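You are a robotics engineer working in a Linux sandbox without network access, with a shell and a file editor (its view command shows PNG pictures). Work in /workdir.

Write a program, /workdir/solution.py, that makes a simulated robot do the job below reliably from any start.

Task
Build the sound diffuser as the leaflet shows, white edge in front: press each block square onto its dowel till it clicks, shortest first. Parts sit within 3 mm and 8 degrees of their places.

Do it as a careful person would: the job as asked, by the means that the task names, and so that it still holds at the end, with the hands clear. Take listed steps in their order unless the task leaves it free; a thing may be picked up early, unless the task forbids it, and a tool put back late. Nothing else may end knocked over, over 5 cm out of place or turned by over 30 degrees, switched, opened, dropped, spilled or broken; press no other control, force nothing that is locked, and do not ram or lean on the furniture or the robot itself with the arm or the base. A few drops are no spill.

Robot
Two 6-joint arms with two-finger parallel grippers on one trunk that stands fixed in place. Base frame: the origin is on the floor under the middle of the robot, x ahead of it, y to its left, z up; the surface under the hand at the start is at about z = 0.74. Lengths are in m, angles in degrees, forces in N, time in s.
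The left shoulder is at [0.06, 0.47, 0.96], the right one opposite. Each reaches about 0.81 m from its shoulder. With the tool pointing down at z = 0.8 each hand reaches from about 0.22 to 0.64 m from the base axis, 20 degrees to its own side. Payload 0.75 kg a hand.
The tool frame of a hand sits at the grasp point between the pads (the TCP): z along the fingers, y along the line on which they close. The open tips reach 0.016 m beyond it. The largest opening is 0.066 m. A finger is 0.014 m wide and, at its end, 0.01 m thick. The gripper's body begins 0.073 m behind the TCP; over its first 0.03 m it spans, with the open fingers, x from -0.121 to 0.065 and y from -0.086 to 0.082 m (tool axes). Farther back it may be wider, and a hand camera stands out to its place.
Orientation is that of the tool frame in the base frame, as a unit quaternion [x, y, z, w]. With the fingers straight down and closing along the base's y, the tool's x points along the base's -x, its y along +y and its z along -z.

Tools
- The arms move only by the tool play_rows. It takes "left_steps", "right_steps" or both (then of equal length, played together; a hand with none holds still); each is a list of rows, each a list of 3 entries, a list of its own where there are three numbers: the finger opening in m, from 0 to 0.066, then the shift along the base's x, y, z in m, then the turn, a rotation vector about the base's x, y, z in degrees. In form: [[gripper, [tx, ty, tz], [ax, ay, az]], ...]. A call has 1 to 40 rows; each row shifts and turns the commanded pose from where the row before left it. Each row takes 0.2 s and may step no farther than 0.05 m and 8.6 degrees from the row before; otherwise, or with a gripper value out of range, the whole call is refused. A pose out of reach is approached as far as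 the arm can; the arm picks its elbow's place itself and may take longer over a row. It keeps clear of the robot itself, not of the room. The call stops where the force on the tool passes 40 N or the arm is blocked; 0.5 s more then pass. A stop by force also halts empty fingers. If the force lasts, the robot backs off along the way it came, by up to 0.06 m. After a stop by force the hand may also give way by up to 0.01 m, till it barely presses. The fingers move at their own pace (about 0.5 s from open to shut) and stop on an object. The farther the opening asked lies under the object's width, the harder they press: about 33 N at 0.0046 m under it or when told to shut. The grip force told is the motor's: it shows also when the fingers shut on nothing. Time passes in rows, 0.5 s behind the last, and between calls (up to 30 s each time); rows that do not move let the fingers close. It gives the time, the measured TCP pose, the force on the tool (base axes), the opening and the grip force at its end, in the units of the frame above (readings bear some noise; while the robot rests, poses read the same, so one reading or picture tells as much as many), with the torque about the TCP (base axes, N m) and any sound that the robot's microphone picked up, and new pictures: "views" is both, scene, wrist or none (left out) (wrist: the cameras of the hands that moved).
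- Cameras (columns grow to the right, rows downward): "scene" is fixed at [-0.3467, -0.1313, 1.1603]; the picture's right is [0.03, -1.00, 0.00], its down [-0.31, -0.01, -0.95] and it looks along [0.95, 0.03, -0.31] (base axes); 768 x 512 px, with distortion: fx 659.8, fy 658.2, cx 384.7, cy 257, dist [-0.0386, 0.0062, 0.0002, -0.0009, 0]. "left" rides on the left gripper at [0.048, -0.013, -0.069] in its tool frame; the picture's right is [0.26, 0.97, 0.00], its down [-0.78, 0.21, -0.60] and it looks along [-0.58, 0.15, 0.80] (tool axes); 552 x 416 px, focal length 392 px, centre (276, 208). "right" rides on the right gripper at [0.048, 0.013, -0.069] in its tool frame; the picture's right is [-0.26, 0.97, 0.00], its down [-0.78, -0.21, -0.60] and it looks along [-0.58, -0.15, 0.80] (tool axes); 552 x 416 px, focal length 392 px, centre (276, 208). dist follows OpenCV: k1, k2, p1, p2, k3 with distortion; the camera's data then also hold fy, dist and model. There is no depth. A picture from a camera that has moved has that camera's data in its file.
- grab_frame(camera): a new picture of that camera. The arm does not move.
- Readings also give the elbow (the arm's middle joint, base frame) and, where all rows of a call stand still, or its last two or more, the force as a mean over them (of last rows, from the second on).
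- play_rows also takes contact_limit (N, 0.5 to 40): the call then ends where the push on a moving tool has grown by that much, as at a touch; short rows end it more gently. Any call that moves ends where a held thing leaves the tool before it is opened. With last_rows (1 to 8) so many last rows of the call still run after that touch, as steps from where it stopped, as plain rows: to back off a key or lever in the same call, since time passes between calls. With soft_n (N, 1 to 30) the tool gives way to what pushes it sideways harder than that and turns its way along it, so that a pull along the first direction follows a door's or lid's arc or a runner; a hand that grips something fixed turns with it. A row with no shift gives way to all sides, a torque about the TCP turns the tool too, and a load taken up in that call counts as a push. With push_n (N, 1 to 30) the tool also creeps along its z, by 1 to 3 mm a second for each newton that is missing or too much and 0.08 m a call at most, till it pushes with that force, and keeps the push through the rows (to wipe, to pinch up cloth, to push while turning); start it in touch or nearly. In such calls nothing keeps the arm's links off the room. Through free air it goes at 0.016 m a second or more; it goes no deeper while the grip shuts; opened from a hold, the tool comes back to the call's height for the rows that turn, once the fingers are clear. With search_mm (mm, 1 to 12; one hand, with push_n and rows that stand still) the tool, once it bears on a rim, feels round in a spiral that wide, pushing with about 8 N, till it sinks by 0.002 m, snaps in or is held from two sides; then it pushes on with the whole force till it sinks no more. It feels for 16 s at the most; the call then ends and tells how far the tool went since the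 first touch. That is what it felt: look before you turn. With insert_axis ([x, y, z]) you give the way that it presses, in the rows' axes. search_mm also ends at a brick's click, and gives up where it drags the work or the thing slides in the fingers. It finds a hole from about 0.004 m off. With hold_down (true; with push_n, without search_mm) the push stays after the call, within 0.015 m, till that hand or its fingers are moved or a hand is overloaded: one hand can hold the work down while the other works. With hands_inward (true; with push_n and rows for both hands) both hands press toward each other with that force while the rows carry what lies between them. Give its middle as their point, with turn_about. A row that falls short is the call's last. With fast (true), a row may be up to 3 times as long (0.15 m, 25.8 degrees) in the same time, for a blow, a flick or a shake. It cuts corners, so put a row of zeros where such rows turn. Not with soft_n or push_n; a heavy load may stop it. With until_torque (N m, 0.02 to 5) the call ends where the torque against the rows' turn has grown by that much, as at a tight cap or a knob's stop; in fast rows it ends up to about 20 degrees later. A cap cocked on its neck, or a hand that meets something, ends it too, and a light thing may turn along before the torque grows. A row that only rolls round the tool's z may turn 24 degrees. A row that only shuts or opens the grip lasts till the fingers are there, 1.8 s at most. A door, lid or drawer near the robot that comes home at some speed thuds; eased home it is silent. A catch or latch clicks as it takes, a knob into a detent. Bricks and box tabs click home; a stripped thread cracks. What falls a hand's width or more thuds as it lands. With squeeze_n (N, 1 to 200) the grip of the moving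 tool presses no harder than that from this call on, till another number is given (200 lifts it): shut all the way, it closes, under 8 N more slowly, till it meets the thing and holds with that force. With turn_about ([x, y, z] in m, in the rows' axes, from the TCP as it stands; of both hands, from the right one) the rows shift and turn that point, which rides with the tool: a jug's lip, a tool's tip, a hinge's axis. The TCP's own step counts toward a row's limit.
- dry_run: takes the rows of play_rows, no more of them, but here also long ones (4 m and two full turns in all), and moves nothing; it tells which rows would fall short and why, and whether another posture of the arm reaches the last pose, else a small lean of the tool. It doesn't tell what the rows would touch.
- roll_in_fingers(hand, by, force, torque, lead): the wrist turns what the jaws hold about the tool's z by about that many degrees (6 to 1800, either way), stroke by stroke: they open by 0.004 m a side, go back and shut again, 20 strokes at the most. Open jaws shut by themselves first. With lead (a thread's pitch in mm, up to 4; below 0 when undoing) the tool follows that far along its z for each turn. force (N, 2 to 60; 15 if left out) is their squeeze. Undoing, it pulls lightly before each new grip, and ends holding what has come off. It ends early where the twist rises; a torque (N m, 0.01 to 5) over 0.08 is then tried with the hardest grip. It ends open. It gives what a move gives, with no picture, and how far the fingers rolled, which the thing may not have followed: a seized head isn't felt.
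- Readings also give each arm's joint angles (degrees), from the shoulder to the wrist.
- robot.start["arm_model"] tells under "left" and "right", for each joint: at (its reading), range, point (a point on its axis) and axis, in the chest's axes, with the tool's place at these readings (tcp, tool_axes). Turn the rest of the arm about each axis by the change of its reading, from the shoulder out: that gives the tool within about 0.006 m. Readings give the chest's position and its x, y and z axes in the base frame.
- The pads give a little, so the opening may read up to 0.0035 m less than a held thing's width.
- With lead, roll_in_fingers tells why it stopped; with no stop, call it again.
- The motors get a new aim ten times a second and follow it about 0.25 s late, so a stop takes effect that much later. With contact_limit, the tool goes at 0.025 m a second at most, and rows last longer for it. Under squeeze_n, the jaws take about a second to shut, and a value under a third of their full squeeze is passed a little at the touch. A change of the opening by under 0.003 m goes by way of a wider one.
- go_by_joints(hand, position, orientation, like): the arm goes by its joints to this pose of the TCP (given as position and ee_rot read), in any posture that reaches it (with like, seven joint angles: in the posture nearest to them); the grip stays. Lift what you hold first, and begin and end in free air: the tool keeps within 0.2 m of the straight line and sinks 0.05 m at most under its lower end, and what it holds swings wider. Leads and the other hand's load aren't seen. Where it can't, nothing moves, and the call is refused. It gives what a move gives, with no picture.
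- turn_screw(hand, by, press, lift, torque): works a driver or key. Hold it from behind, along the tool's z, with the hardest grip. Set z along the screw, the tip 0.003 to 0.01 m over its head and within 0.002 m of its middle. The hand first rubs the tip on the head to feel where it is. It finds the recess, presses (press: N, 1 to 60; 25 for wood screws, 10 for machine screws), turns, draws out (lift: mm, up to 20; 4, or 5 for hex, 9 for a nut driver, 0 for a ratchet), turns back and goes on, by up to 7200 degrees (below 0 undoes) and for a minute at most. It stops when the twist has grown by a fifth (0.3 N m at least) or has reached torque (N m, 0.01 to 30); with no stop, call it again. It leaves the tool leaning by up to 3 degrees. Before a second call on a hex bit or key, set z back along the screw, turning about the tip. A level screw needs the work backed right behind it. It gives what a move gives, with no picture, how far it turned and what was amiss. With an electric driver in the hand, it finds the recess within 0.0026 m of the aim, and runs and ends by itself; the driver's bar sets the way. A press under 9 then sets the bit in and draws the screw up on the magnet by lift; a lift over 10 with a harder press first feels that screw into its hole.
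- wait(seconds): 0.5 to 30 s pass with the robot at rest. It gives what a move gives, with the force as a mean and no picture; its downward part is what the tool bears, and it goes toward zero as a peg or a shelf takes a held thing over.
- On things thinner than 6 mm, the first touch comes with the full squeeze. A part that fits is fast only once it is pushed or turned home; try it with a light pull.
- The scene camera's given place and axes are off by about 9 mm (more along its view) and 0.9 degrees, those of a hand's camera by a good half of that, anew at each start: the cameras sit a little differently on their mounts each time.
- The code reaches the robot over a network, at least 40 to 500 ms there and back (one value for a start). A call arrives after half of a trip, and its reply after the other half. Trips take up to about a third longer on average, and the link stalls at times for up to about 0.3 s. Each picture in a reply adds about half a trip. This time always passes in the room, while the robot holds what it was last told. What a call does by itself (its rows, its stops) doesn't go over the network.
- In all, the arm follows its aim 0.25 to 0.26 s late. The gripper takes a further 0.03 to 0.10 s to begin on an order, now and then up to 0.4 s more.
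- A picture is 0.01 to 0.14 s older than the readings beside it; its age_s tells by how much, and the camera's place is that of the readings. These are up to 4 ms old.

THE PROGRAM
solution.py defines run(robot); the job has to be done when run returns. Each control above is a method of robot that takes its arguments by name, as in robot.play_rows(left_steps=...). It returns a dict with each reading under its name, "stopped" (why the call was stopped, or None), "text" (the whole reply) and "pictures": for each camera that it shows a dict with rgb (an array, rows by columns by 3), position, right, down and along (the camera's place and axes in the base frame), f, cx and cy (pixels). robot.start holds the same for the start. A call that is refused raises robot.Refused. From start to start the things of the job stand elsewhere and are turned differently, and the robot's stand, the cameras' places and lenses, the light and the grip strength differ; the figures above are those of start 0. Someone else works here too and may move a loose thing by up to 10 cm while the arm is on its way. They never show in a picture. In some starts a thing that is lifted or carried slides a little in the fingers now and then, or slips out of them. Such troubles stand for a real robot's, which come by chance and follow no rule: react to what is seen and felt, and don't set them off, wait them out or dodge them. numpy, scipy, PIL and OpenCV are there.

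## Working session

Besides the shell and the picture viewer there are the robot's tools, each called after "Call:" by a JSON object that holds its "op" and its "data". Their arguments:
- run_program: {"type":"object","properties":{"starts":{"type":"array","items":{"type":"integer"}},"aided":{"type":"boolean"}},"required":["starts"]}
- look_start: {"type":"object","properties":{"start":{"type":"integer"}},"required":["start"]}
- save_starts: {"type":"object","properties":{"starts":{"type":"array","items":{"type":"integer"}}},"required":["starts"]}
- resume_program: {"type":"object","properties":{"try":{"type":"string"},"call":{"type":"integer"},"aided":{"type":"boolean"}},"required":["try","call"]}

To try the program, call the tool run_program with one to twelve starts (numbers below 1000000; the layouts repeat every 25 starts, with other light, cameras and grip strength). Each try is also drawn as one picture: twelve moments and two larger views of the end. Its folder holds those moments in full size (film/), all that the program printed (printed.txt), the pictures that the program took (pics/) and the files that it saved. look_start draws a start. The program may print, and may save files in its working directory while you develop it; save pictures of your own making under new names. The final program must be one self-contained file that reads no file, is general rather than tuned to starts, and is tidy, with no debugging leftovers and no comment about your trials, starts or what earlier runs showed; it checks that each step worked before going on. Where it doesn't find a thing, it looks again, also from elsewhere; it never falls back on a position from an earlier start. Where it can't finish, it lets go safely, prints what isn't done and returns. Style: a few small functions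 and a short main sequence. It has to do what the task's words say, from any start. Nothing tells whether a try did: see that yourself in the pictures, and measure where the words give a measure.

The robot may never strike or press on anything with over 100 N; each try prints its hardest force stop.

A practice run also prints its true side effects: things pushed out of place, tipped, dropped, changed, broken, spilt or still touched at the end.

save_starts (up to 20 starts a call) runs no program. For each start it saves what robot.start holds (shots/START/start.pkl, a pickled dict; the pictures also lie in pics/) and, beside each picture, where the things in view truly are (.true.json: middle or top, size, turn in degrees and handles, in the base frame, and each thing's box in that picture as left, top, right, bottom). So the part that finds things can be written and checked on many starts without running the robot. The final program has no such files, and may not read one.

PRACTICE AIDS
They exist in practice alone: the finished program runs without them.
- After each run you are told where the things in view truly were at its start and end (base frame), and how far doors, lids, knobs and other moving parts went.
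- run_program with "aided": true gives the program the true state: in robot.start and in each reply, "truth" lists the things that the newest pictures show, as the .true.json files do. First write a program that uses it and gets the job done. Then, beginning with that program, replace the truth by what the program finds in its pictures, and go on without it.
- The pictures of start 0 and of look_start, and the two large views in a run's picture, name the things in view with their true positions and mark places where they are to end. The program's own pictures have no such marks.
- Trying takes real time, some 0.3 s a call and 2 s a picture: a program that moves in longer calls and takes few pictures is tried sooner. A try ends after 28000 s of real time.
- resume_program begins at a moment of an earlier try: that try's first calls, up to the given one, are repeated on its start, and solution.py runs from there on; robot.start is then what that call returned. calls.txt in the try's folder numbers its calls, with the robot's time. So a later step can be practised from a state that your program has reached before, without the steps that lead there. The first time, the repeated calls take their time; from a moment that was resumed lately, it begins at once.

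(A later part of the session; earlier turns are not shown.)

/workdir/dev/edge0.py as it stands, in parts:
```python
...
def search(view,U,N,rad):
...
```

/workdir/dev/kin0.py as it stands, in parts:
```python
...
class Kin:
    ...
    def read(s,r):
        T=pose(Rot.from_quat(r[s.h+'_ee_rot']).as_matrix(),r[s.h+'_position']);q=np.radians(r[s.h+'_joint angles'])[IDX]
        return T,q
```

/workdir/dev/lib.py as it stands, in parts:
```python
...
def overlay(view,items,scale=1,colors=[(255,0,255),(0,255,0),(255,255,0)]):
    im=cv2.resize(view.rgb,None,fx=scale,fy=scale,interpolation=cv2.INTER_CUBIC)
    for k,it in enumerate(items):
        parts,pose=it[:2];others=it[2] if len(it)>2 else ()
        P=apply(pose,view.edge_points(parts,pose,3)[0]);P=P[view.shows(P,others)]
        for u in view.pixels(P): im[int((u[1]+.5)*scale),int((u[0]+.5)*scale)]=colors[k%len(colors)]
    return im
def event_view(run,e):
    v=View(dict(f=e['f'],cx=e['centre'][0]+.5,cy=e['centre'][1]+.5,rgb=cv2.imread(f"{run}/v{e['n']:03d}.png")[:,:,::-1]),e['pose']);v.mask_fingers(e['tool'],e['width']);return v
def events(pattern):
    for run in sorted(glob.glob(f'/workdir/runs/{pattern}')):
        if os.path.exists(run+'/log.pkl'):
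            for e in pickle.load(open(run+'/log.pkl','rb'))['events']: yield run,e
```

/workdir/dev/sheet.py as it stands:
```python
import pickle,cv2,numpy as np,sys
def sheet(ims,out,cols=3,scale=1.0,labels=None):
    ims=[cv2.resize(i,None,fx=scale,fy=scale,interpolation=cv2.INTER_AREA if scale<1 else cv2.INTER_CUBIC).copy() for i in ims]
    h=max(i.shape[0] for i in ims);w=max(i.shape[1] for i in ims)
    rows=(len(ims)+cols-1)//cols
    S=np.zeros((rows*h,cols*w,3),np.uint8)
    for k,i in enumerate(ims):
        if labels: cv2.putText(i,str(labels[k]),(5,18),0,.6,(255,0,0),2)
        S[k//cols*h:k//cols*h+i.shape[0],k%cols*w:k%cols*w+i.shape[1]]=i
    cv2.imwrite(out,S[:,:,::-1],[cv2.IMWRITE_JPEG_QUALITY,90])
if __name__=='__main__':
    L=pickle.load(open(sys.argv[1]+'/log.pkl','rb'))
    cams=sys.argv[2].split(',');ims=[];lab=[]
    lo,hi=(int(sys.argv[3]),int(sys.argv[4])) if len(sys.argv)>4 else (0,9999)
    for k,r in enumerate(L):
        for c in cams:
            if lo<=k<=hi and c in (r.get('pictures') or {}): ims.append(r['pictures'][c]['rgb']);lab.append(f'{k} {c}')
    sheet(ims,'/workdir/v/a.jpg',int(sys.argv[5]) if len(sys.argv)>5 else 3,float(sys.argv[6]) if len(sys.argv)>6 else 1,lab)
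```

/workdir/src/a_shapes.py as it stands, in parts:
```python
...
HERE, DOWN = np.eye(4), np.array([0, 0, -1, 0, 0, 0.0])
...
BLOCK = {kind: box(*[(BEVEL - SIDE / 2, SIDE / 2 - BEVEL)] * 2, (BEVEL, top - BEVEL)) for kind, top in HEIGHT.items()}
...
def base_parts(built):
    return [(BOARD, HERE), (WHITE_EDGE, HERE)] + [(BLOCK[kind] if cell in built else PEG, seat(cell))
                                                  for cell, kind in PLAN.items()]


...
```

```bash
cd /workdir; sed -n 166,196p runs/025_start12/log.txt | cut -c1-220; python - <<'E'
import pickle,numpy as np,sys
np.set_printoptions(precision=3,suppress=True,linewidth=200)
sys.path.insert(0,'/workdir')
L=pickle.load(open('runs/025_start12/log.pkl','rb'))
for i in range(146,160):
    c=L['calls'][i]
    print(i+1,c['side'],c['stack'][-1:],c['tool'][:3,3],'z',c['tool'][:3,2],np.degrees(c['angles']).round(1),c['rows'],c['steps'].sum(0)[:3],c['force'],c['width'])
E
grep -n "" runs/025_start12/calls.txt | sed -n 155,161p | cut -c1-300; python - <<'E'
import pickle
s=pickle.load(open('/workdir/shots/12/start.pkl','rb'))
print(s['arm_model']['left'])
E
```

```text
[140 t=387]      est [-0.2  0.   0.4] [-0.1 -0.1  0.1] F [-10.    1.    7.7]
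[140 t=387]  release 
[142 t=390]  make_room 
[142 t=390]    find_hole 
[146 t=402]      picture 39 left
[146 t=402]      shows_hole 
[146 t=402]       -> True [array([106.6,  92.8,  66.5], dtype=float32), array([106.2,  92.2,  65.6], dtype=float32), array([108.2,  91.6,  63.4], dtype=float32), array([157.4, 134.1,  93.5], dtype=float32)]
[146 t=402]    plan_righting 
[146 t=402]     -> left goal (343.6 104.3 749.0 y-74.4 t0.0) lean -30 roll -18
[146 t=402]    move_block 
[146 t=402]      pick left short (297.7 167.1 768.5 y-113.2 t90.0) lean 60 roll 138
[146 t=402]        sight_block 
[147 t=412]          picture 40 left
[151 t=421]          picture 41 left
[151 t=421]         -> (297.7 166.2 767.9 y66.1 t90.0)
[155 t=431]        close_on 
[158 t=433]          MISHAP the left arm fell short
[158 t=433]  let_go 
[160 t=436]  sight_base 
[162 t=447]    picture 42 right
[162 t=447]     -> fit q 0.86 n 996 (548.1 -77.6 740.1 y-48.2 t0.2)
[162 t=447]   -> (548.1 -77.6 740.1 y-48.2 t0.2)
[162 t=447]  survey 
[163 t=452]    picture 43 right
[164 t=465]    picture 44 right
[165 t=474]    picture 45 right
[166 t=483]    picture 46 right
[166 t=483]   -> missing {} tray (437.4 152.4 740.0 y-44.4 t0.0)
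        tall(387 249 749) long(436 299 749) tall(436 201 749) low(437 103 749) low(339 199 749) low(388 151 749) tall(485 152 749) long(535 203 749) long(486 251 749) low(485 54 749) tall(534 103 749) short(293 155 749)T
[166 t=483]  make_room 
[166 t=483]    find_hole 
147 left ['sight_block'] [0.281 0.087 0.934] z [-0.029  0.047 -0.998] [ 59.3  20.   87.4   3.1  74.8 124.1] 34 [-0.025 -0.144  0.089] [-2.5, 5.8, -1.3] 0.0659
148 left ['sight_block'] [0.276 0.115 0.876] z [ 0.149  0.342 -0.928] [ 65.7  27.   91.  -13.4  76.8 136.6] 7 [-0.007  0.033 -0.068] [0.7, -0.7, 1.3] 0.0659
149 left ['sight_block'] [0.277 0.114 0.855] z [ 0.147  0.341 -0.929] [ 65.6  29.1  91.8 -13.5  73.9 137.3] 1 [ 0.001 -0.    -0.019] [1.6, -0.4, 1.8] 0.0659
150 left ['sight_block'] [0.277 0.114 0.841] z [ 0.149  0.349 -0.925] [ 65.7  30.8  92.  -13.9  72.6 138.4] 1 [ 0.     0.001 -0.014] [0.7, -0.9, 1.9] 0.0659
151 left ['sight_block'] [0.277 0.113 0.826] z [ 0.15   0.347 -0.926] [ 65.7  32.4  92.6 -14.1  70.3 138.9] 4 [-0.     0.    -0.015] [0.2, -1.2, 2.0] 0.0659
152 left ['pick'] [0.289 0.147 0.872] z [ 0.35   0.787 -0.509] [ 71.1  42.7  81.1 -33.9 103.1 142.7] 13 [0.013 0.036 0.042] [0.4, -0.9, 1.2] 0.056
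153 left ['pick'] [0.289 0.147 0.853] z [ 0.358  0.794 -0.492] [ 71.4  45.4  80.8 -34.2 102.1 144.6] 2 [ 0.    -0.004 -0.017] [-2.2, 6.1, 1.9] 0.056
154 left ['pick'] [0.288 0.145 0.837] z [ 0.352  0.792 -0.498] [ 71.4  47.5  80.2 -33.6 100.8 145.4] 2 [ 0.002  0.001 -0.016] [-1.9, 6.5, 2.1] 0.056
155 left ['pick'] [0.289 0.145 0.821] z [ 0.351  0.791 -0.501] [ 71.3  49.4  79.8 -33.3  99.3 146.5] 2 [ 0.     0.    -0.016] [-2.2, 6.4, 2.3] 0.056
156 left ['close_on'] [0.289 0.146 0.81 ] z [ 0.354  0.79  -0.501] [ 71.3  50.6  79.9 -33.3  98.2 147.2] 2 [-0.     0.001 -0.013] [-2.0, 5.7, 2.3] 0.056
157 left ['close_on'] [0.289 0.145 0.809] z [ 0.353  0.79  -0.501] [ 71.3  50.8  79.6 -33.3  98.3 147.3] 2 [-0.     0.    -0.017] [-1.8, 5.8, 2.6] 0.056
158 left ['close_on'] [0.289 0.145 0.809] z [ 0.353  0.79  -0.501] [ 71.3  50.9  79.6 -33.3  98.3 147.3] 3 [-0.001  0.001 -0.026] [-2.1, 5.5, 2.8] 0.056
159 left ['let_go'] [0.289 0.145 0.809] z [ 0.352  0.789 -0.503] [ 71.3  50.8  79.6 -33.2  98.2 147.3] 3 [0. 0. 0.] [-2.0, 4.9, 2.0] 0.066
160 left ['let_go'] [0.288 0.144 0.859] z [ 0.346  0.79  -0.506] [ 71.3  44.9  79.9 -33.5 102.7 144.3] 6 [ 0.001 -0.     0.059] [1.8, -5.7, -3.3] 0.066
155:155 430.6 s play_rows
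156:156 431.6 s play_rows
157:157 432.4 s play_rows
158:158 433.3 s play_rows
159:159 434.5 s play_rows
160:160 436.4 s play_rows
161:161 442.7 s play_rows
{'at': [40.54, 7.66, 0.0, 83.46, 0.0, 90.16, 40.36], 'range': [[-175.0, 175.0], [-104.0, 70.0], [0.0, 0.0], [2.0, 178.0], [-175.0, 175.0], [-105.0, 126.0], [-175.0, 175.0]], 'point': [[0.06, 0.47, -0.048], [0.06, 0.47, 0.0], [0.06, 0.47, 0.0], [0.1352, 0.4057, 0.2894], [0.2872, 0.2757, 0.2855], [0.3632, 0.2107, 0.2836], [0.3614, 0.2122, 0.1789]], 'axis': [[0.0, 0.0, -1.0], [0.65, 0.7599, 0.0], [0.0, 0.0, 0.0], [0.65, 0.7599, 0.0], [-0.7598, 0.6499, 0.0194], [0.65, 0.7599, 0.0], [0.0168, -0.0143, 0.9998]], 'slides': [False, False, False, False, False, False, False], 'tcp': [0.3599, 0.2136, 0.0839], 'tool_axes': [[-0.9999, 0.0022, 0.0161], [0.0024, 0.9999, 0.0143], [-0.016, 0.0143, -0.9998]]}
```

```bash
cd /workdir; sed -n 745,800p runs/025_start9/log.txt | cut -c1-200; sed -n 76,83p runs/025_start9/log.txt | cut -c1-200; cat dev/views.py; cat dev/t_state.py
```

```text
[630 t=1378]  make_room 
[630 t=1378]    find_hole 
[632 t=1407]      picture 133 left
[632 t=1407]      shows_hole 
[632 t=1407]       -> False [array([44.9, 33.3, 23.4], dtype=float32), array([44.7, 33.5, 23.3], dtype=float32), array([44.9, 33.2, 23. ], dtype=float32), array([41.2, 31.4, 22. ], dtype=float32)]
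[632 t=1407]    plan_righting 
[632 t=1407]     -> left goal (396.5 -52.1 768.0 y-45.3 t90.0) lean 10 roll 14
[632 t=1407]    move_block 
[632 t=1407]      pick left long (431.7 -7.2 767.2 y110.6 t90.0) lean 10 roll -20
[632 t=1407]        sight_block 
[633 t=1424]          picture 134 left
[634 t=1428]          picture 135 left
[634 t=1428]         -> (431.3 -6.9 767.4 y110.6 t90.0)
[635 t=1432]        close_on 
[639 t=1438]      put_down (396.5 -52.1 768.0 y-45.3 t90.0)
[640 t=1440]        est [15.6  2.7 -0.3] [-0.1  0.1 -1.3] F [1.5 2.7 7.6]
[640 t=1440]        sight_load 
[640 t=1440]          picture 136 left
[640 t=1440]           -> fit q 0.99 n 254 (398.4 -50.4 783.7 y-123.7 t89.6)
[640 t=1440]         -> held changed [ 0.1 -0.1  0.2] [-0.2  0.3 -0.6]
[640 t=1440]        lower 
[641 t=1442]          est [11.5  1.2 -0.1] [-0.   0.2 -1.1] F [ 0.7 -0.6 -0.3]
[642 t=1443]          est [ 5.3 -0.2 -0.3] [-0.1 -0.2 -0.6] F [ 1.7 -0.4 -1.4]
[643 t=1444]          est [-0.2 -0.5  0.7] [0.2 0.1 0. ] F [ 3.2 -0.8 -1.1]
[644 t=1445]          est [-0.  -0.4 -0.6] [ 0.3 -0.3  0. ] F [9.2 0.1 2.5]
[644 t=1445]        release 
[647 t=1449]  make_room 
[647 t=1449]    find_hole 
[648 t=1453]      picture 137 left
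[648 t=1453]      shows_hole 
[648 t=1453]       -> False [array([49.8, 35.7, 23.7], dtype=float32), array([49.4, 35.6, 23.3], dtype=float32), array([49.4, 35.8, 23.2], dtype=float32), array([45.9, 34.1, 22.8], dtype=float32)]
[648 t=1453]    plan_righting 
[648 t=1453]     -> right goal (408.9 77.5 749.0 y-105.3 t0.0) lean 60 roll 24
[648 t=1453]    move_block 
[648 t=1453]      pick right long (397.1 -53.7 767.4 y134.9 t90.0) lean -30 roll 66
[648 t=1453]        sight_block 
[650 t=1470]          picture 138 right
[651 t=1473]          picture 139 right
[652 t=1476]          picture 140 right
[652 t=1476]          MISHAP a long block is not where it was
[652 t=1476]  let_go 
[654 t=1481]  sight_base 
[655 t=1487]    picture 141 right
[655 t=1487]     -> fit q 0.83 n 1606 (586.6 -207.6 739.9 y-44.0 t0.3)
[655 t=1487]   -> (586.6 -207.6 739.9 y-44.0 t0.3)
[655 t=1487]  survey 
[656 t=1492]    picture 142 right
[657 t=1497]    picture 143 right
[658 t=1503]    picture 144 right
[659 t=1508]    picture 145 right
[659 t=1508]   -> missing {} tray (432.1 6.7 740.0 y-45.3 t0.0)
        long(362 -17 749)TILT90
[659 t=1508]  make_room 
[659 t=1508]    find_hole 
[661 t=1536]      picture 146 left
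[661 t=1536]      shows_hole 
[51 t=166]  pick right short (382.0 -91.1 749.0 y45.0 t0.0) lean 16 roll -5
[51 t=166]    sight_block 
[52 t=171]      picture 22 right
[56 t=180]      picture 23 right
[58 t=185]      picture 24 right
[58 t=185]      MISHAP a short block is not where it was
[58 t=185]  let_go 
[60 t=189]  sight_base 
from lib import *
# python dev/views.py run n n n ... : pictures with the model of that moment
ims=[]
for run,e in events(sys.argv[1]):
    if str(e['n']) in sys.argv[2:]:
        v=event_view(run,e);items=[([(BLOCK[k],HERE)],p) for k,p in e['blocks']]
        im=overlay(v,items,colors=[(255,0,255)]);cv2.putText(im,str(e['n']),(5,20),0,.7,(0,255,0),2);ims.append(im)
while len(ims)%3 and len(ims)>3: ims.append(ims[0]*0)
cv2.imwrite('/workdir/v/a.jpg',np.vstack([np.hstack(ims[i:i+3]) for i in range(0,len(ims),3)])[:,:,::-1])
# replans from a logged state: python dev/t_state.py run picture
from lib import *
import lib
RUN,n=sys.argv[1],int(sys.argv[2]);sys.argv=['x','plain'];exec(open('/workdir/dev/t_plan.py').read().split('for s in [')[0])
e=[e for r,e in events(RUN) if e['n']==n][0];rng=np.random.default_rng(0)
b=Bench(Rb(int(RUN.split('start')[1])%25));b.base,b.built,b.tray=e['base'],e['built'],e['tray'];b.blocks=[Block(k,p) for k,p in e['blocks']];b.surveyed=True;b.leaflet=placed(LEAFLET_SLOPE,e['leaflet']);b.allowance=.05
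try:
    while len(b.built)<15 and len(out)<30: G['build_next'](b)
except Mishap as m: print(m)
print(out)
```

```bash
cd /workdir/dev; python views.py 025_start9 22 23 24 138 139 140
```

```text
(no output)
```

View /workdir/v/a.jpg

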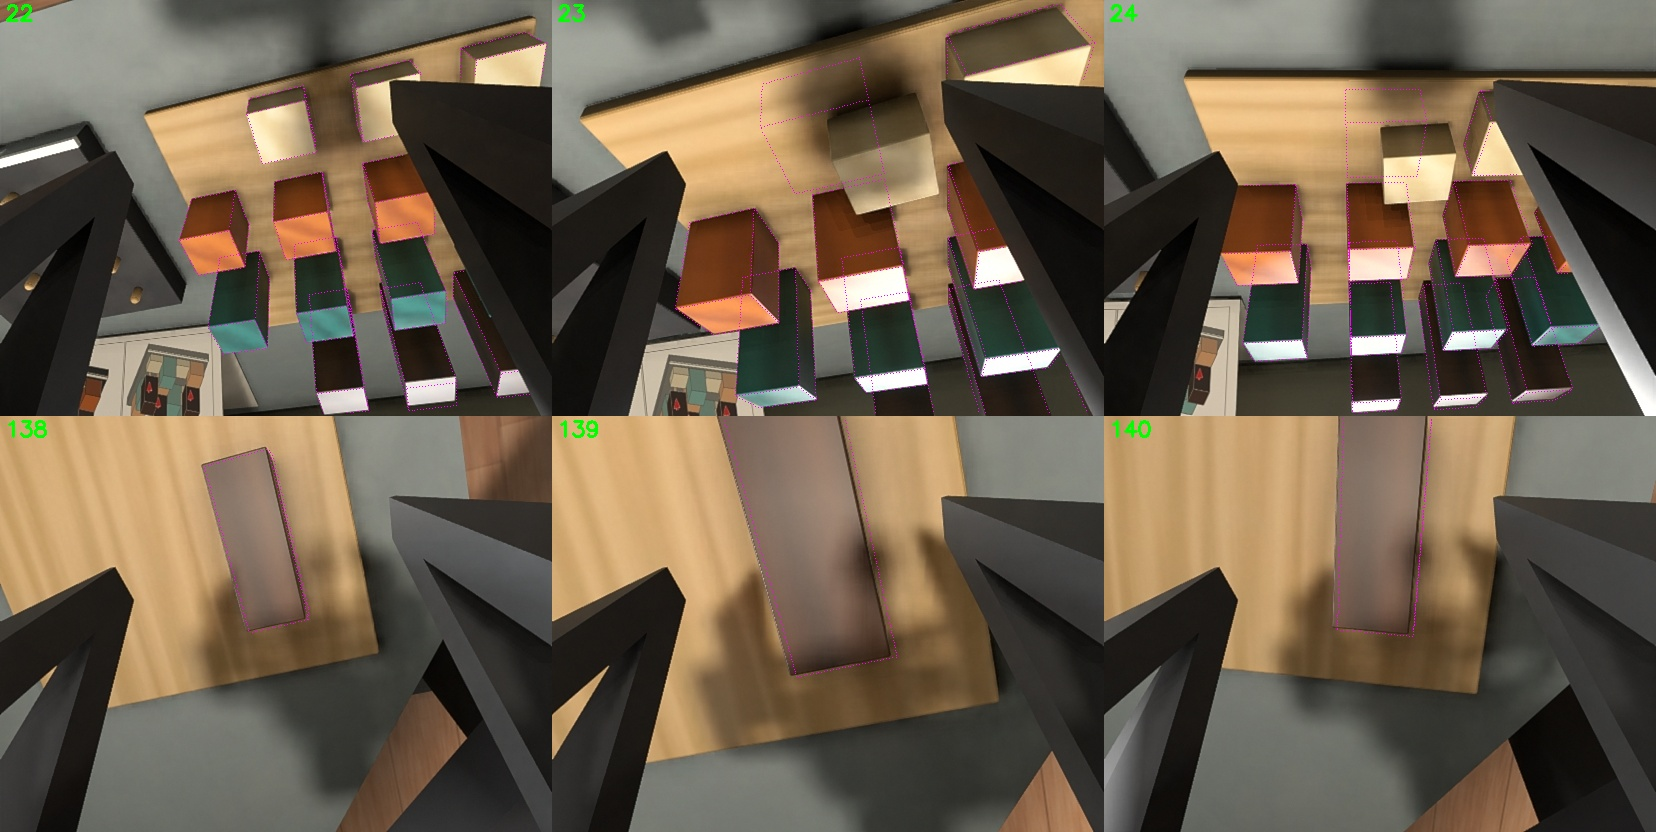

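```bash
cd /workdir; sed -n 750,850p runs/025_start5/log.txt | sed 's/  */ /g' | cut -c1-170
```

```text
[637 t=1555] est [-1.3 -0.4 38.2] [-0.3 0.2 0.5] F [-0.9 -0.5 1. ]
[638 t=1556] est [-2.4 -0.3 29.7] [-0.2 0.7 0.4] F [-2.3 0.3 1.6]
[639 t=1558] est [-0.1 0. 25.2] [-0.1 -0.1 0.2] F [ 1.7 -1. 0.2]
[640 t=1559] est [-0.4 0.2 19.1] [-0.1 -0. 0.2] F [-1.7 0.3 1.5]
[641 t=1560] est [ 0. 0.5 15.3] [ 0. -0.2 0.1] F [ 0.5 -0.4 1.2]
[642 t=1561] est [-0.9 0.3 9. ] [ 0. -0.2 0.1] F [ 0.9 -0.9 1.5]
[643 t=1562] est [-0.5 0.1 1.8] [ 0. -0.1 -0. ] F [-8.9 1.8 0.9]
[644 t=1563] est [ 0.2 -0.4 0.9] [-0. -0.3 -0.1] F [-9.9 0.8 4.7]
[645 t=1565] est [ 1. -0.5 -0.2] [-0.1 -0.4 -0. ] F [-6.1 -0.6 9. ]
[646 t=1566] est [ 1.7 -0.8 -0.4] [-0.3 -0.7 -0. ] F [-5.6 -0.5 15.2]
[647 t=1567] est [ 2.6 -0.9 -0.6] [-0.1 -1. -0.1] F [-10.4 0.3 18.8]
[648 t=1568] est [ 2.6 -0.9 -0.8] [-0.1 -0.9 0. ] F [-19.7 2. 17.9]
[648 t=1568] picture 143 right
[649 t=1570] est [-0.2 -0.2 -0.6] [ 0.2 0.2 -0.1] F [-0.1 -0.9 0.1]
[650 t=1588] SEARCH ["right joints allow a turn about the tool's z of: [180.0, -170.0]", 'the right tool went since the first touch: [-0.0048, -0.0006, -0.0036]']
[650 t=1588] est [-2.7 1. -4.5] [-0.7 -0.5 -3.7] F [-14.7 -1.7 12. ]
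[650 t=1588] back_off 
[651 t=1589] est [-3.5 3.1 -4.7] [ 0.7 1.1 -0.5] F [-13.7 1.8 2.9]
[651 t=1589] lower 
[652 t=1590] est [-2.3 2.9 -5.2] [ 0.6 0.9 -0. ] F [-4.3 -0.8 5.1]
[653 t=1591] est [ 1.8 1.4 -5.3] [ 0.2 -0.2 0.4] F [-7.3 0.6 14.9]
[654 t=1593] est [ 3.2 1.2 -5.6] [ 0. -0.9 0.6] F [-8.4 1. 17.8]
[655 t=1594] est [ 4. 0.9 -6.4] [-0.1 -1.1 0.3] F [-13.1 2.3 19.9]
[656 t=1595] est [ 4. 0.9 -6.5] [-0.1 -1.1 0.4] F [-13.4 2.3 19.3]
[656 t=1595] picture 144 right
[656 t=1595] MISHAP the base has been moved
[656 t=1595] let_go 
[657 t=1597] HEARD pop STOPPED None
[657 t=1597] put_down (391.2 97.6 749.0 y44.8 t0.0)
[658 t=1602] est [ 3.9 6.4 101. ] [-1.1 -0.1 0.9] F [3.5 1.4 1. ]
[659 t=1603] est [ 1.9 -4.6 86.7] [ 0. -0.1 -0.5] F [12.5 3.1 -0.8]
[660 t=1604] est [-2.1 -0.4 67.5] [ 0. -0.1 0.1] F [2.7 1.1 1.1]
[661 t=1605] est [-1.1 -0.3 52.5] [-0.3 0. -0. ] F [-0.7 -0.1 0.9]
[662 t=1606] est [ 0.7 2.2 35.6] [ 0. -0.2 0.3] F [ 1.7 -0.3 0.7]
[663 t=1608] est [-0.5 0.4 16.8] [ 0.1 0.1 -0.3] F [ 1. -0.4 0.8]
[663 t=1608] sight_load 
[663 t=1608] picture 145 right
[663 t=1608] -> fit q 0.96 n 237 (385.2 92.7 772.0 y44.2 t1.4)
[663 t=1608] -> held changed [-7.2 0.3 6.2] [ 0.2 1.3 -0.4]
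[664 t=1610] est [-1.7 -1.1 16.9] [ 0.1 -0.1 0.1] F [-3. -1.1 1.2]
[664 t=1610] lower 
[665 t=1611] est [-0.7 -1.1 11.5] [0.3 0.2 0. ] F [-10.4 -3.6 -0.1]
[666 t=1613] est [2. 0.3 9.5] [ 0.3 -0.4 -0.1] F [-2.1 -0.1 2.2]
[667 t=1614] est [ 0.6 -0.5 1.7] [-0.1 -0.1 -0.2] F [1.3 0.4 1.7]
[668 t=1615] est [1.4 0.3 0.6] [-0. -0.4 -0.1] F [-1.6 -1.3 5.2]
[668 t=1615] release 
[673 t=1623] sight_base 
[674 t=1627] picture 146 right
[674 t=1627] -> fit q 0.86 n 1525 (517.1 -36.0 739.9 y-43.3 t0.1)
[674 t=1627] -> (517.1 -36.0 739.9 y-43.3 t0.1)
[674 t=1627] survey 
[675 t=1632] picture 147 right
[676 t=1638] picture 148 right
[677 t=1644] picture 149 right
[678 t=1652] picture 150 right
[678 t=1652] -> missing {} tray (388.0 194.3 740.0 y-44.1 t0.0)
 tall(437 194 749) long(386 340 749) long(436 293 749) long(486 245 749) tall(393 99 749) tall(294 191 749)TILT90
[678 t=1652] mend 
[678 t=1652] sight_base 
[680 t=1678] picture 151 right
[680 t=1678] -> fit q 0.85 n 1003 (517.6 -36.2 739.8 y-43.3 t0.3)
[680 t=1678] -> (517.6 -36.2 739.8 y-43.3 t0.3)
[682 t=1683] lower 
[683 t=1684] tip [601.9 -32.4 829.9] F [-0.8 -0.8 2.6]
[684 t=1686] tip [601.5 -31.5 825.9] F [0.4 1.6 3.6]
[685 t=1687] tip [602.7 -33.6 819.9] F [0.5 0.6 2. ]
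[686 t=1688] tip [603.8 -33.9 817.4] F [2.2 0.2 3.3]
[687 t=1689] tip [605.6 -32.5 817.2] F [-7.2 -7. 7.6]
[687 t=1689] back_off 
[688 t=1691] tip [603.7 -33.9 824.9] F [ 3.2 2.5 -2.9]
[690 t=1694] lower 
[691 t=1696] tip [566.5 -15.5 830.9] F [1.5 0.8 1.7]
[692 t=1697] tip [564.7 -14.6 824.8] F [ 0.9 -0.3 1.5]
[693 t=1698] tip [563.8 -14.3 816.8] F [-7.1 -6.4 0.8]
[694 t=1699] tip [566.4 -12.2 813.9] F [-2.9 -2.2 2. ]
[695 t=1700] tip [564.9 -15.2 806.2] F [2.6 0.9 3.4]
[696 t=1702] tip [564.7 -15.5 799.1] F [-7.2 -4.8 1.6]
[697 t=1703] tip [566.6 -14.2 794.8] F [-3.4 -3.7 1.4]
[698 t=1704] tip [567.4 -13.2 792.4] F [-1.7 -0.8 3.2]
[699 t=1705] tip [568.3 -12.5 792.4] F [-5.9 -3.7 5.1]
[699 t=1705] back_off 
[700 t=1707] tip [566.2 -13.6 801.5] F [ 1.5 0.5 -3.8]
[702 t=1711] lower 
[703 t=1712] tip [517.8 -65.1 829.8] F [1.6 0.2 2.5]
[704 t=1714] tip [518.1 -64. 823.8] F [1.2 0.2 3.1]
[705 t=1715] tip [516.6 -63.1 817.5] F [-2.6 -3.1 3. ]
[706 t=1716] tip [518.7 -61.7 817.3] F [0.4 0.6 6.6]
[707 t=1717] tip [520.4 -60.5 816.8] F [ 0.5 1.9 12.5]
[707 t=1717] back_off 
[708 t=1719] tip [520.3 -64.1 825.8] F [-0.2 0.3 -2.8]
[709 t=1722] lower 
[710 t=1723] tip [552.7 13.3 854.3] F [1.4 1.9 2.5]
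[711 t=1724] tip [553. 13.6 848.7] F [0.1 1.1 2.2]
[712 t=1725] tip [552.3 12.6 842.1] F [-0.2 -0.7 1.6]
[713 t=1726] tip [553. 12.9 836.6] F [0.3 1.6 3.5]
[714 t=1727] tip [550.5 15.8 830.9] F [0.8 0.8 2.5]
[715 t=1729] tip [550.3 14.3 821.9] F [1.7 2.9 1.2]
[716 t=1730] tip [551.2 13.7 817.2] F [-3.7 -5. 3.6]
[717 t=1731] tip [553.4 14.7 817.3] F [-8.1 -7.9 4.4]
[718 t=1732] tip [555.1 16.1 817.2] F [-8.4 -8.1 6.6]
[718 t=1732] back_off 
```

```bash
cd /workdir; sed -n '170,178p;324,332p;360,394p' runs/025_start5/log.txt | sed 's/  */ /g' | cut -c1-250; echo; sed -n '898,920p;1033,1072p;1120,1131p' runs/025_start5/log.txt | sed 's/  */ /g' | cut -c1-170
```

```text
[151 t=363] TOPPLE short
[151 t=363] move_block 
[151 t=363] pick left short (367.2 74.6 749.0 y-134.1 t0.0) lean -36 roll -69
[151 t=363] sight_block 
[152 t=368] picture 36 left
[156 t=377] picture 37 left
[157 t=381] picture 38 left
[157 t=381] MISHAP a short block is not where it was
[157 t=381] let_go 
[283 t=656] TOPPLE low
[283 t=656] move_block 
[283 t=656] pick left low (390.1 100.6 749.0 y-134.1 t0.0) lean -42 roll -71
[283 t=656] sight_block 
[284 t=663] picture 64 left
[287 t=670] picture 65 left
[287 t=670] -> (391.8 99.0 746.3 y-134.6 t0.0)
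[291 t=676] close_on 
[295 t=682] put_down (357.2 165.9 768.0 y51.3 t90.0)
 tall(337 290 749) tall(436 194 749) long(386 341 749) low(289 240 749) tall(387 242 749) long(485 244 749) long(437 294 749) tall(485 146 749) low(347 148 740)
[314 t=750] sight_base 
[316 t=760] picture 72 right
[316 t=760] -> fit q 0.85 n 1210 (522.2 -33.4 739.7 y-44.2 t0.0)
[316 t=760] -> (522.2 -33.4 739.7 y-44.2 t0.0)
[316 t=760] pick right low (346.9 148.2 740.0 y51.7 t0.0) lean 32 roll -16
[316 t=760] sight_block 
[317 t=765] picture 73 right
[320 t=773] picture 74 right
[321 t=777] picture 75 right
[321 t=777] MISHAP a low block is not where it was
[321 t=777] let_go 
[323 t=780] sight_base 
[324 t=784] picture 76 right
[324 t=784] -> fit q 0.88 n 1289 (521.4 -33.7 740.2 y-44.1 t0.1)
[324 t=784] -> (521.4 -33.7 740.2 y-44.1 t0.1)
[324 t=784] survey 
[325 t=789] picture 77 right
[326 t=798] picture 78 right
[327 t=806] picture 79 right
[328 t=815] picture 80 right
[328 t=815] -> missing {} tray (388.0 194.3 740.0 y-44.1 t0.0)
 tall(336 290 749) tall(436 194 749) low(288 240 749) long(386 342 749) tall(386 242 749) long(485 245 749) long(437 294 749) tall(486 146 749) low(348 149 740)
[328 t=815] sight_base 
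[330 t=827] picture 81 right
[330 t=827] -> fit q 0.86 n 1212 (522.4 -33.1 739.7 y-44.2 t0.0)
[330 t=827] -> (522.4 -33.1 739.7 y-44.2 t0.0)
[330 t=827] pick right low (348.1 149.1 740.0 y50.4 t0.0) lean 32 roll -17
[330 t=827] sight_block 
[331 t=832] picture 82 right
[334 t=840] picture 83 right
[335 t=844] picture 84 right
[335 t=844] MISHAP a low block is not where it was
[335 t=844] let_go 
[337 t=848] sight_base 

[767 t=1804] -> (517.7 -36.0 739.5 y-43.2 t0.2)
[767 t=1804] pick right tall (392.6 99.3 749.0 y44.6 t0.0) lean 28 roll -18
[767 t=1804] sight_block 
[768 t=1809] picture 153 right
[770 t=1816] picture 154 right
[770 t=1816] -> (392.4 99.0 749.1 y44.7 t0.0)
[772 t=1819] close_on 
[776 t=1824] press_home (1, 3) tall
[777 t=1827] HEARD None STOPPED stopped in row 9 (right hand): the held thing left the tool; the commanded pose is now the measured one
[777 t=1827] MISHAP the block is not in the fingers
[777 t=1827] let_go 
[779 t=1831] sight_base 
[780 t=1834] picture 155 right
[780 t=1834] -> fit q 0.87 n 1562 (516.8 -36.4 739.8 y-43.2 t0.0)
[780 t=1834] -> (516.8 -36.4 739.8 y-43.2 t0.0)
[780 t=1834] survey 
[781 t=1839] picture 156 right
[782 t=1847] picture 157 right
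[783 t=1853] picture 158 right
[784 t=1860] picture 159 right
[784 t=1860] -> missing {} tray (388.0 194.3 740.0 y-44.1 t0.0)
 tall(436 194 749) long(385 340 749) long(435 293 749) long(485 244 749) tall(392 96 749) tall(294 192 749)TILT90
[784 t=1860] sight_base 
[879 t=2063] -> left goal (435.9 147.9 749.0 y165.9 t0.0) lean 54 roll 37
[879 t=2063] move_block 
[879 t=2063] pick left tall (272.6 223.2 767.6 y123.6 t90.0) lean -36 roll -6
[879 t=2063] sight_block 
[880 t=2072] picture 176 left
[883 t=2080] picture 177 left
[883 t=2080] -> (273.2 223.5 768.0 y123.7 t90.0)
[887 t=2087] close_on 
[891 t=2093] put_down (435.9 147.9 749.0 y165.9 t0.0)
[892 t=2099] est [ 2.2 0.1 99.2] [-1.1 -0.2 0.2] F [-0.1 0.4 1.6]
[893 t=2100] est [ 0.1 -0.4 86.4] [-0.4 0.1 0.1] F [-0.7 0.6 2.4]
[894 t=2102] est [ 0.2 1. 68.3] [-0. 0.1 -0.3] F [-0.9 0.7 1.3]
[895 t=2102] est [ 0.3 1.3 52. ] [ 0.3 -0.2 -0.3] F [-0.1 0.7 2.4]
[896 t=2104] est [ 0. -1.1 34. ] [ 0. -0. 0.3] F [-0.7 1.2 1.7]
[897 t=2105] est [-0. -2. 18.5] [-0.3 0.1 0.2] F [ 2.9 -1.4 3.4]
[897 t=2105] sight_load 
[897 t=2105] picture 178 left
[897 t=2105] -> fit q 0.98 n 194 (439.8 148.6 765.4 y166.2 t1.6)
[897 t=2105] -> held changed [-3.5 0.4 -2.1] [0.2 1.6 0.1]
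[898 t=2108] est [-2. 1.2 17.1] [ 0.5 0.2 -0.3] F [ 2.2 -2.4 1.3]
[898 t=2108] lower 
[899 t=2109] est [-0.6 -0.5 11.8] [-0.1 -0.1 0.1] F [ 2.7 -1.8 2.1]
[900 t=2110] est [ 0.6 -0.8 5. ] [-0.2 -0.2 0. ] F [ 1.5 -2. 3.1]
[901 t=2111] est [ 0.8 -0.5 -0.9] [-0.1 -0.2 0.1] F [ 2.1 -2.5 2.8]
[902 t=2112] est [-3.1 2.7 -1.1] [ 0.3 0.8 -0.3] F [ 1. -2.4 4.9]
[902 t=2112] release 
[904 t=2116] move_block 
[904 t=2116] pick left tall (438.2 144.5 749.0 y-14.1 t0.0) lean 16 roll 29
[904 t=2116] sight_block 
[905 t=2122] picture 179 left
[907 t=2128] picture 180 left
[907 t=2128] -> (438.8 143.8 748.5 y-14.4 t0.0)
[909 t=2131] close_on 
[913 t=2136] put_down (389.5 100.0 749.0 y-134.1 t0.0)
[914 t=2142] HEARD thud STOPPED None
[914 t=2142] est [ 1.3 0.4 101. ] [-2.7 -1.5 0.7] F [-0.3 0.4 1. ]
[915 t=2144] HEARD None STOPPED stopped in row 2 (left hand): the held thing left the tool; the commanded pose is now the measured one
[915 t=2144] MISHAP the block is not in the fingers
[915 t=2144] let_go 
[917 t=2147] sight_base 
[956 t=2271] -> left goal (340.8 193.5 749.0 y-44.1 t0.0) lean -42 roll -1
[956 t=2271] move_block 
[956 t=2271] pick left tall (471.1 157.2 767.7 y15.5 t90.0) lean 48 roll 72
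[956 t=2271] sight_block 
[957 t=2280] picture 191 left
[961 t=2288] picture 192 left
[961 t=2288] -> (470.9 156.9 767.7 y15.6 t90.0)
[965 t=2297] close_on 
[969 t=2303] put_down (340.8 193.5 749.0 y-44.1 t0.0)
[970 t=2305] HEARD None STOPPED stopped in row 9 (left hand): the held thing left the tool; the commanded pose is now the measured one
[970 t=2305] MISHAP the block is not in the fingers
[970 t=2305] let_go 
```

```bash
cd /workdir; sed -n 722,750p runs/025_start5/log.txt | sed 's/  */ /g' | cut -c1-170; grep -c "HEARD.*snap" runs/025_start5/log.txt; grep "HEARD" runs/025_start5/log.txt | sed 's/  */ /g' | cut -c1-70; cd dev; python - <<'E'
from lib import *
ims=[]
for run,e in events('025_start5'):
    if e['n'] in (142,143,144,72,74,75):
        v=event_view(run,e);items=[([(BLOCK[k],HERE)],p) for k,p in e['blocks']]+[(base_parts(e['built']),e['base'])]
        if e['load']: items.append(([(BLOCK[e['load']],HERE)],e['tool']@e['held']))
        im=overlay(v,items,colors=[(255,0,255)]);cv2.putText(im,str(e['n']),(5,20),0,.7,(0,255,0),2);ims.append(im)
cv2.imwrite('/workdir/v/a.jpg',np.vstack([np.hstack(ims[i:i+3]) for i in range(0,len(ims),3)])[:,:,::-1])
E
```

```text
[613 t=1502] est [-0.5 -0.4 6.1] [-0.1 0.1 0.3] F [ 1.5 -0.2 1.7]
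[614 t=1503] est [-0.6 -0.7 0.9] [-0.2 -0.1 0.2] F [0.6 0.4 1.3]
[615 t=1504] est [ 0.3 -0.7 -0.9] [ 0. -0.2 0. ] F [-3.9 -1.3 7.9]
[615 t=1504] release 
[617 t=1508] sight_base 
[620 t=1520] picture 138 right
[620 t=1520] -> fit q 0.88 n 1077 (521.3 -34.0 739.5 y-43.5 t0.1)
[620 t=1520] -> (521.3 -34.0 739.5 y-43.5 t0.1)
[620 t=1520] pick right tall (389.2 99.3 749.0 y45.9 t0.0) lean 28 roll -17
[620 t=1520] sight_block 
[621 t=1525] picture 139 right
[623 t=1531] picture 140 right
[623 t=1531] -> (391.2 97.6 749.0 y44.8 t0.0)
[625 t=1535] close_on 
[629 t=1541] press_home (1, 3) tall
[630 t=1546] est [ 1.6 -1.6 85.2] [ 1. 0. -0.1] F [ 2.7 -0.4 0.4]
[631 t=1548] est [ 1.8 4.6 72.4] [ 0.1 -0. 0.4] F [11.5 -2. -1. ]
[631 t=1548] sight_load 
[631 t=1548] picture 141 right
[631 t=1548] -> fit q 0.96 n 225 (575.4 -56.7 840.3 y47.5 t0.5)
[631 t=1548] -> held changed [-0.9 0.4 0.3] [0.1 0.6 0.6]
[631 t=1548] picture 142 right
[631 t=1548] lower 
[632 t=1549] est [ 0.3 1. 66.3] [-0.1 0.4 0.4] F [14. -2.7 -0.8]
[633 t=1551] est [-0.8 -1.1 60.5] [ 0.3 0.1 -0.2] F [13.2 -2.5 -1.6]
[634 t=1552] est [ 0.1 -1.6 56.8] [ 0.2 -0.2 -0.2] F [ 1.1 -0.5 2.5]
[635 t=1553] est [-2. -1. 49.] [ 0.3 0. -0.2] F [ 2.3 -0.3 2.1]
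[636 t=1554] est [-0.7 0.2 45.1] [ 0.2 -0.2 -0.1] F [ 1. -0.8 2.7]
[637 t=1555] est [-1.3 -0.4 38.2] [-0.3 0.2 0.5] F [-0.9 -0.5 1. ]
15
[59 t=186] HEARD snap STOPPED None
[91 t=245] HEARD snap STOPPED None
[121 t=303] HEARD snap STOPPED None
[193 t=481] HEARD snap STOPPED stopped in row 6 (right hand): it sank 
[228 t=546] HEARD snap STOPPED None
[256 t=600] HEARD snap STOPPED None
[392 t=1003] HEARD snap STOPPED None
[477 t=1185] HEARD snap STOPPED stopped in row 6 (right hand): it sank
[542 t=1305] HEARD snap STOPPED None
[657 t=1597] HEARD pop STOPPED None
[777 t=1827] HEARD None STOPPED stopped in row 9 (right hand): the hel
[811 t=1932] HEARD snap STOPPED None
[872 t=2045] HEARD snap STOPPED None
[914 t=2142] HEARD thud STOPPED None
[915 t=2144] HEARD None STOPPED stopped in row 2 (left hand): the held
[970 t=2305] HEARD None STOPPED stopped in row 9 (left hand): the held
[1056 t=2530] HEARD snap STOPPED None
[1145 t=2757] HEARD snap STOPPED None
[1200 t=2860] HEARD snap STOPPED None
[1262 t=2997] HEARD snap STOPPED None
```

View /workdir/v/a.jpg

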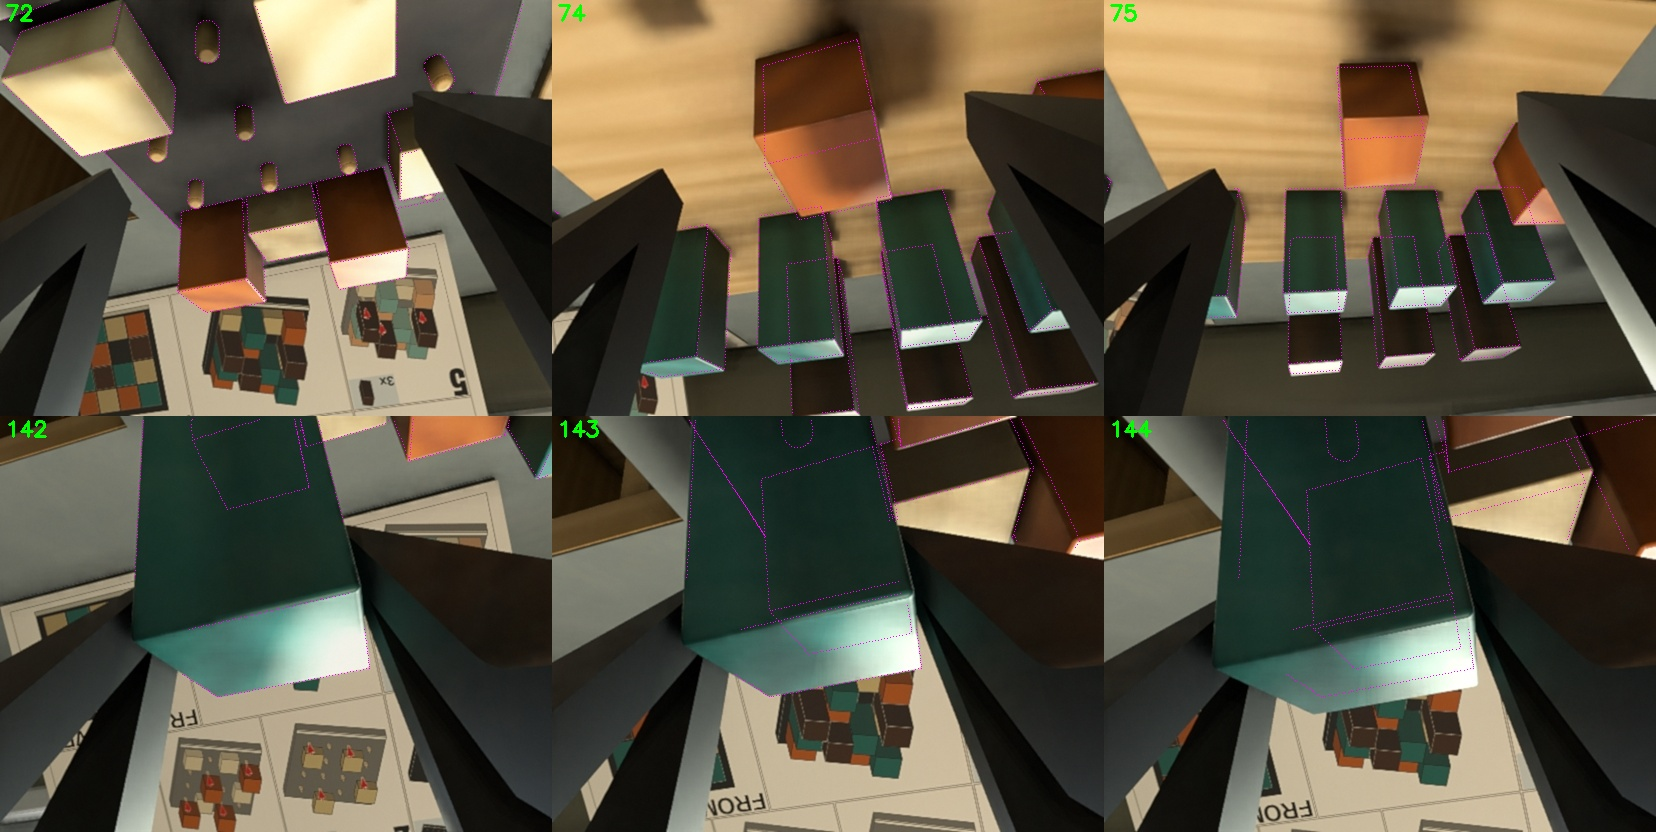

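```bash
cd /workdir; cat dev/x_base.py | cut -c1-220; python - <<'E'
import glob,re
tot=0
for f in sorted(glob.glob('runs/0[12]*/log.txt')):
    if int(f[5:8])<15: continue
    L=open(f).read().splitlines()
    tot+=sum('press_home' in l for l in L)
    for i,l in enumerate(L):
        if 'SEARCH' in l:
            j=i-1
            prev=[]
            while len(prev)<2 and j>0:
                if 'est [' in L[j] and 'true-est [' not in L[j][:30]:
                    m=re.search(r'est \[([^\]]*)\] \[([^\]]*)\] F \[([^\]]*)\]',L[j])
                    if m: prev.append((m.group(1).split(),m.group(3).split()))
                j-=1
            if len(prev)==2 and float(prev[1][0][2])<4:
                print(f[5:-8],l.split()[0],'h',prev[1][0][2],'F',prev[1][1][2],'|',re.sub(' +',' ',L[i-1])[12:70] if 'HEARD' in L[i-1] else '-', l.split('touch')[-1][:30])
print(tot)
E
```

```text
# ---- test footer: wrong base estimates, a base pushed far away, pops
import os; _S = int(os.getcwd().split("start")[-1]); _rng = np.random.default_rng(_S); _done = set()
class _Enough(Exception): pass
def _jolt(bench):
    a = _rng.uniform(0, 7); a = {0: -np.pi / 2, 1: np.pi, 2: -2.2}[len(_done) % 3]
    way = bench.tray[:3, :3] @ (0.076 * np.cos(a), 0.076 * np.sin(a), 0) * _rng.uniform(0.6, 1)
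    bench.base = level(*way) @ bench.base @ level(0, 0, 0, _rng.uniform(-.25, .25)); _say("JOLT", way * 1000)
_ph0, _cb0, _bn0 = press_home, check_base, build_next
_skip = [0]
def check_base(arm, bench):
    if _skip[0]: _skip[0] -= 1; return
    _cb0(arm, bench)
def press_home(arm, bench, cell, facing):
    n = len(bench.built)
    if _S in (1, 3) and n in (0, 1, 2, 5) and n not in _done:
        _jolt(bench); _done.add(n); _skip[0] = int(n != 1)
    _ph0(arm, bench, cell, facing)
    if _S == 4 and n in (1, 4, 8, 12):
        for _ in range(5):
            arm.ease(0); arm.follow([raised(arm.tool(), 0.003)], pace=0.004)
            if arm.sounds[-1] == "pop": break
        _say("LIFTED", arm.height_over(bench.base @ facing) * 1000, arm.sounds[-3:])
def _push_away(arm, bench, total):
    old = bench.base
    for _ in range(3):
        sight_base(arm, bench, (3, 2), rad(20)); way = total / 3; here = bench.base
        bench.base = level(*way) @ here; cost, hand = plan_drawing(arm, bench); bench.base = here
        if cost == np.inf: break
        hand = level(*-way) @ hand; arm.grip = NARROW
        arm.travel(raised(hand, DEPTH + CLEARANCE), bench.ground()); close_on(arm, hand, 0.008)
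        arm.follow([level(*share * way) @ hand for share in np.linspace(0.2, 1, 5)], pace=0.006)
        bench.base = level(*way) @ here; release(arm, NARROW)
    _say("PUSHED", _P(bench.base)); bench.base = old
def build_next(bench):
    if _S in (21, 2) and "push" not in _done:
        _done.add("push"); _push_away(bench.arms[0], bench, bench.tray[:3, :3] @ (0.0 if _S == 21 else 0.05, 0.08 if _S == 21 else 0.06, 0))
    if len(bench.built) >= {1: 6, 3: 6, 4: 15}.get(_S, 6): raise _Enough()
    _bn0(bench)
016_start2 [406 h -2.3 F 17.2 | - : [-0.0001, -0.0001, -0.0012]'
025_start5 [650 h -0.8 F 17.9 | - : [-0.0048, -0.0006, -0.0036]'
687
```

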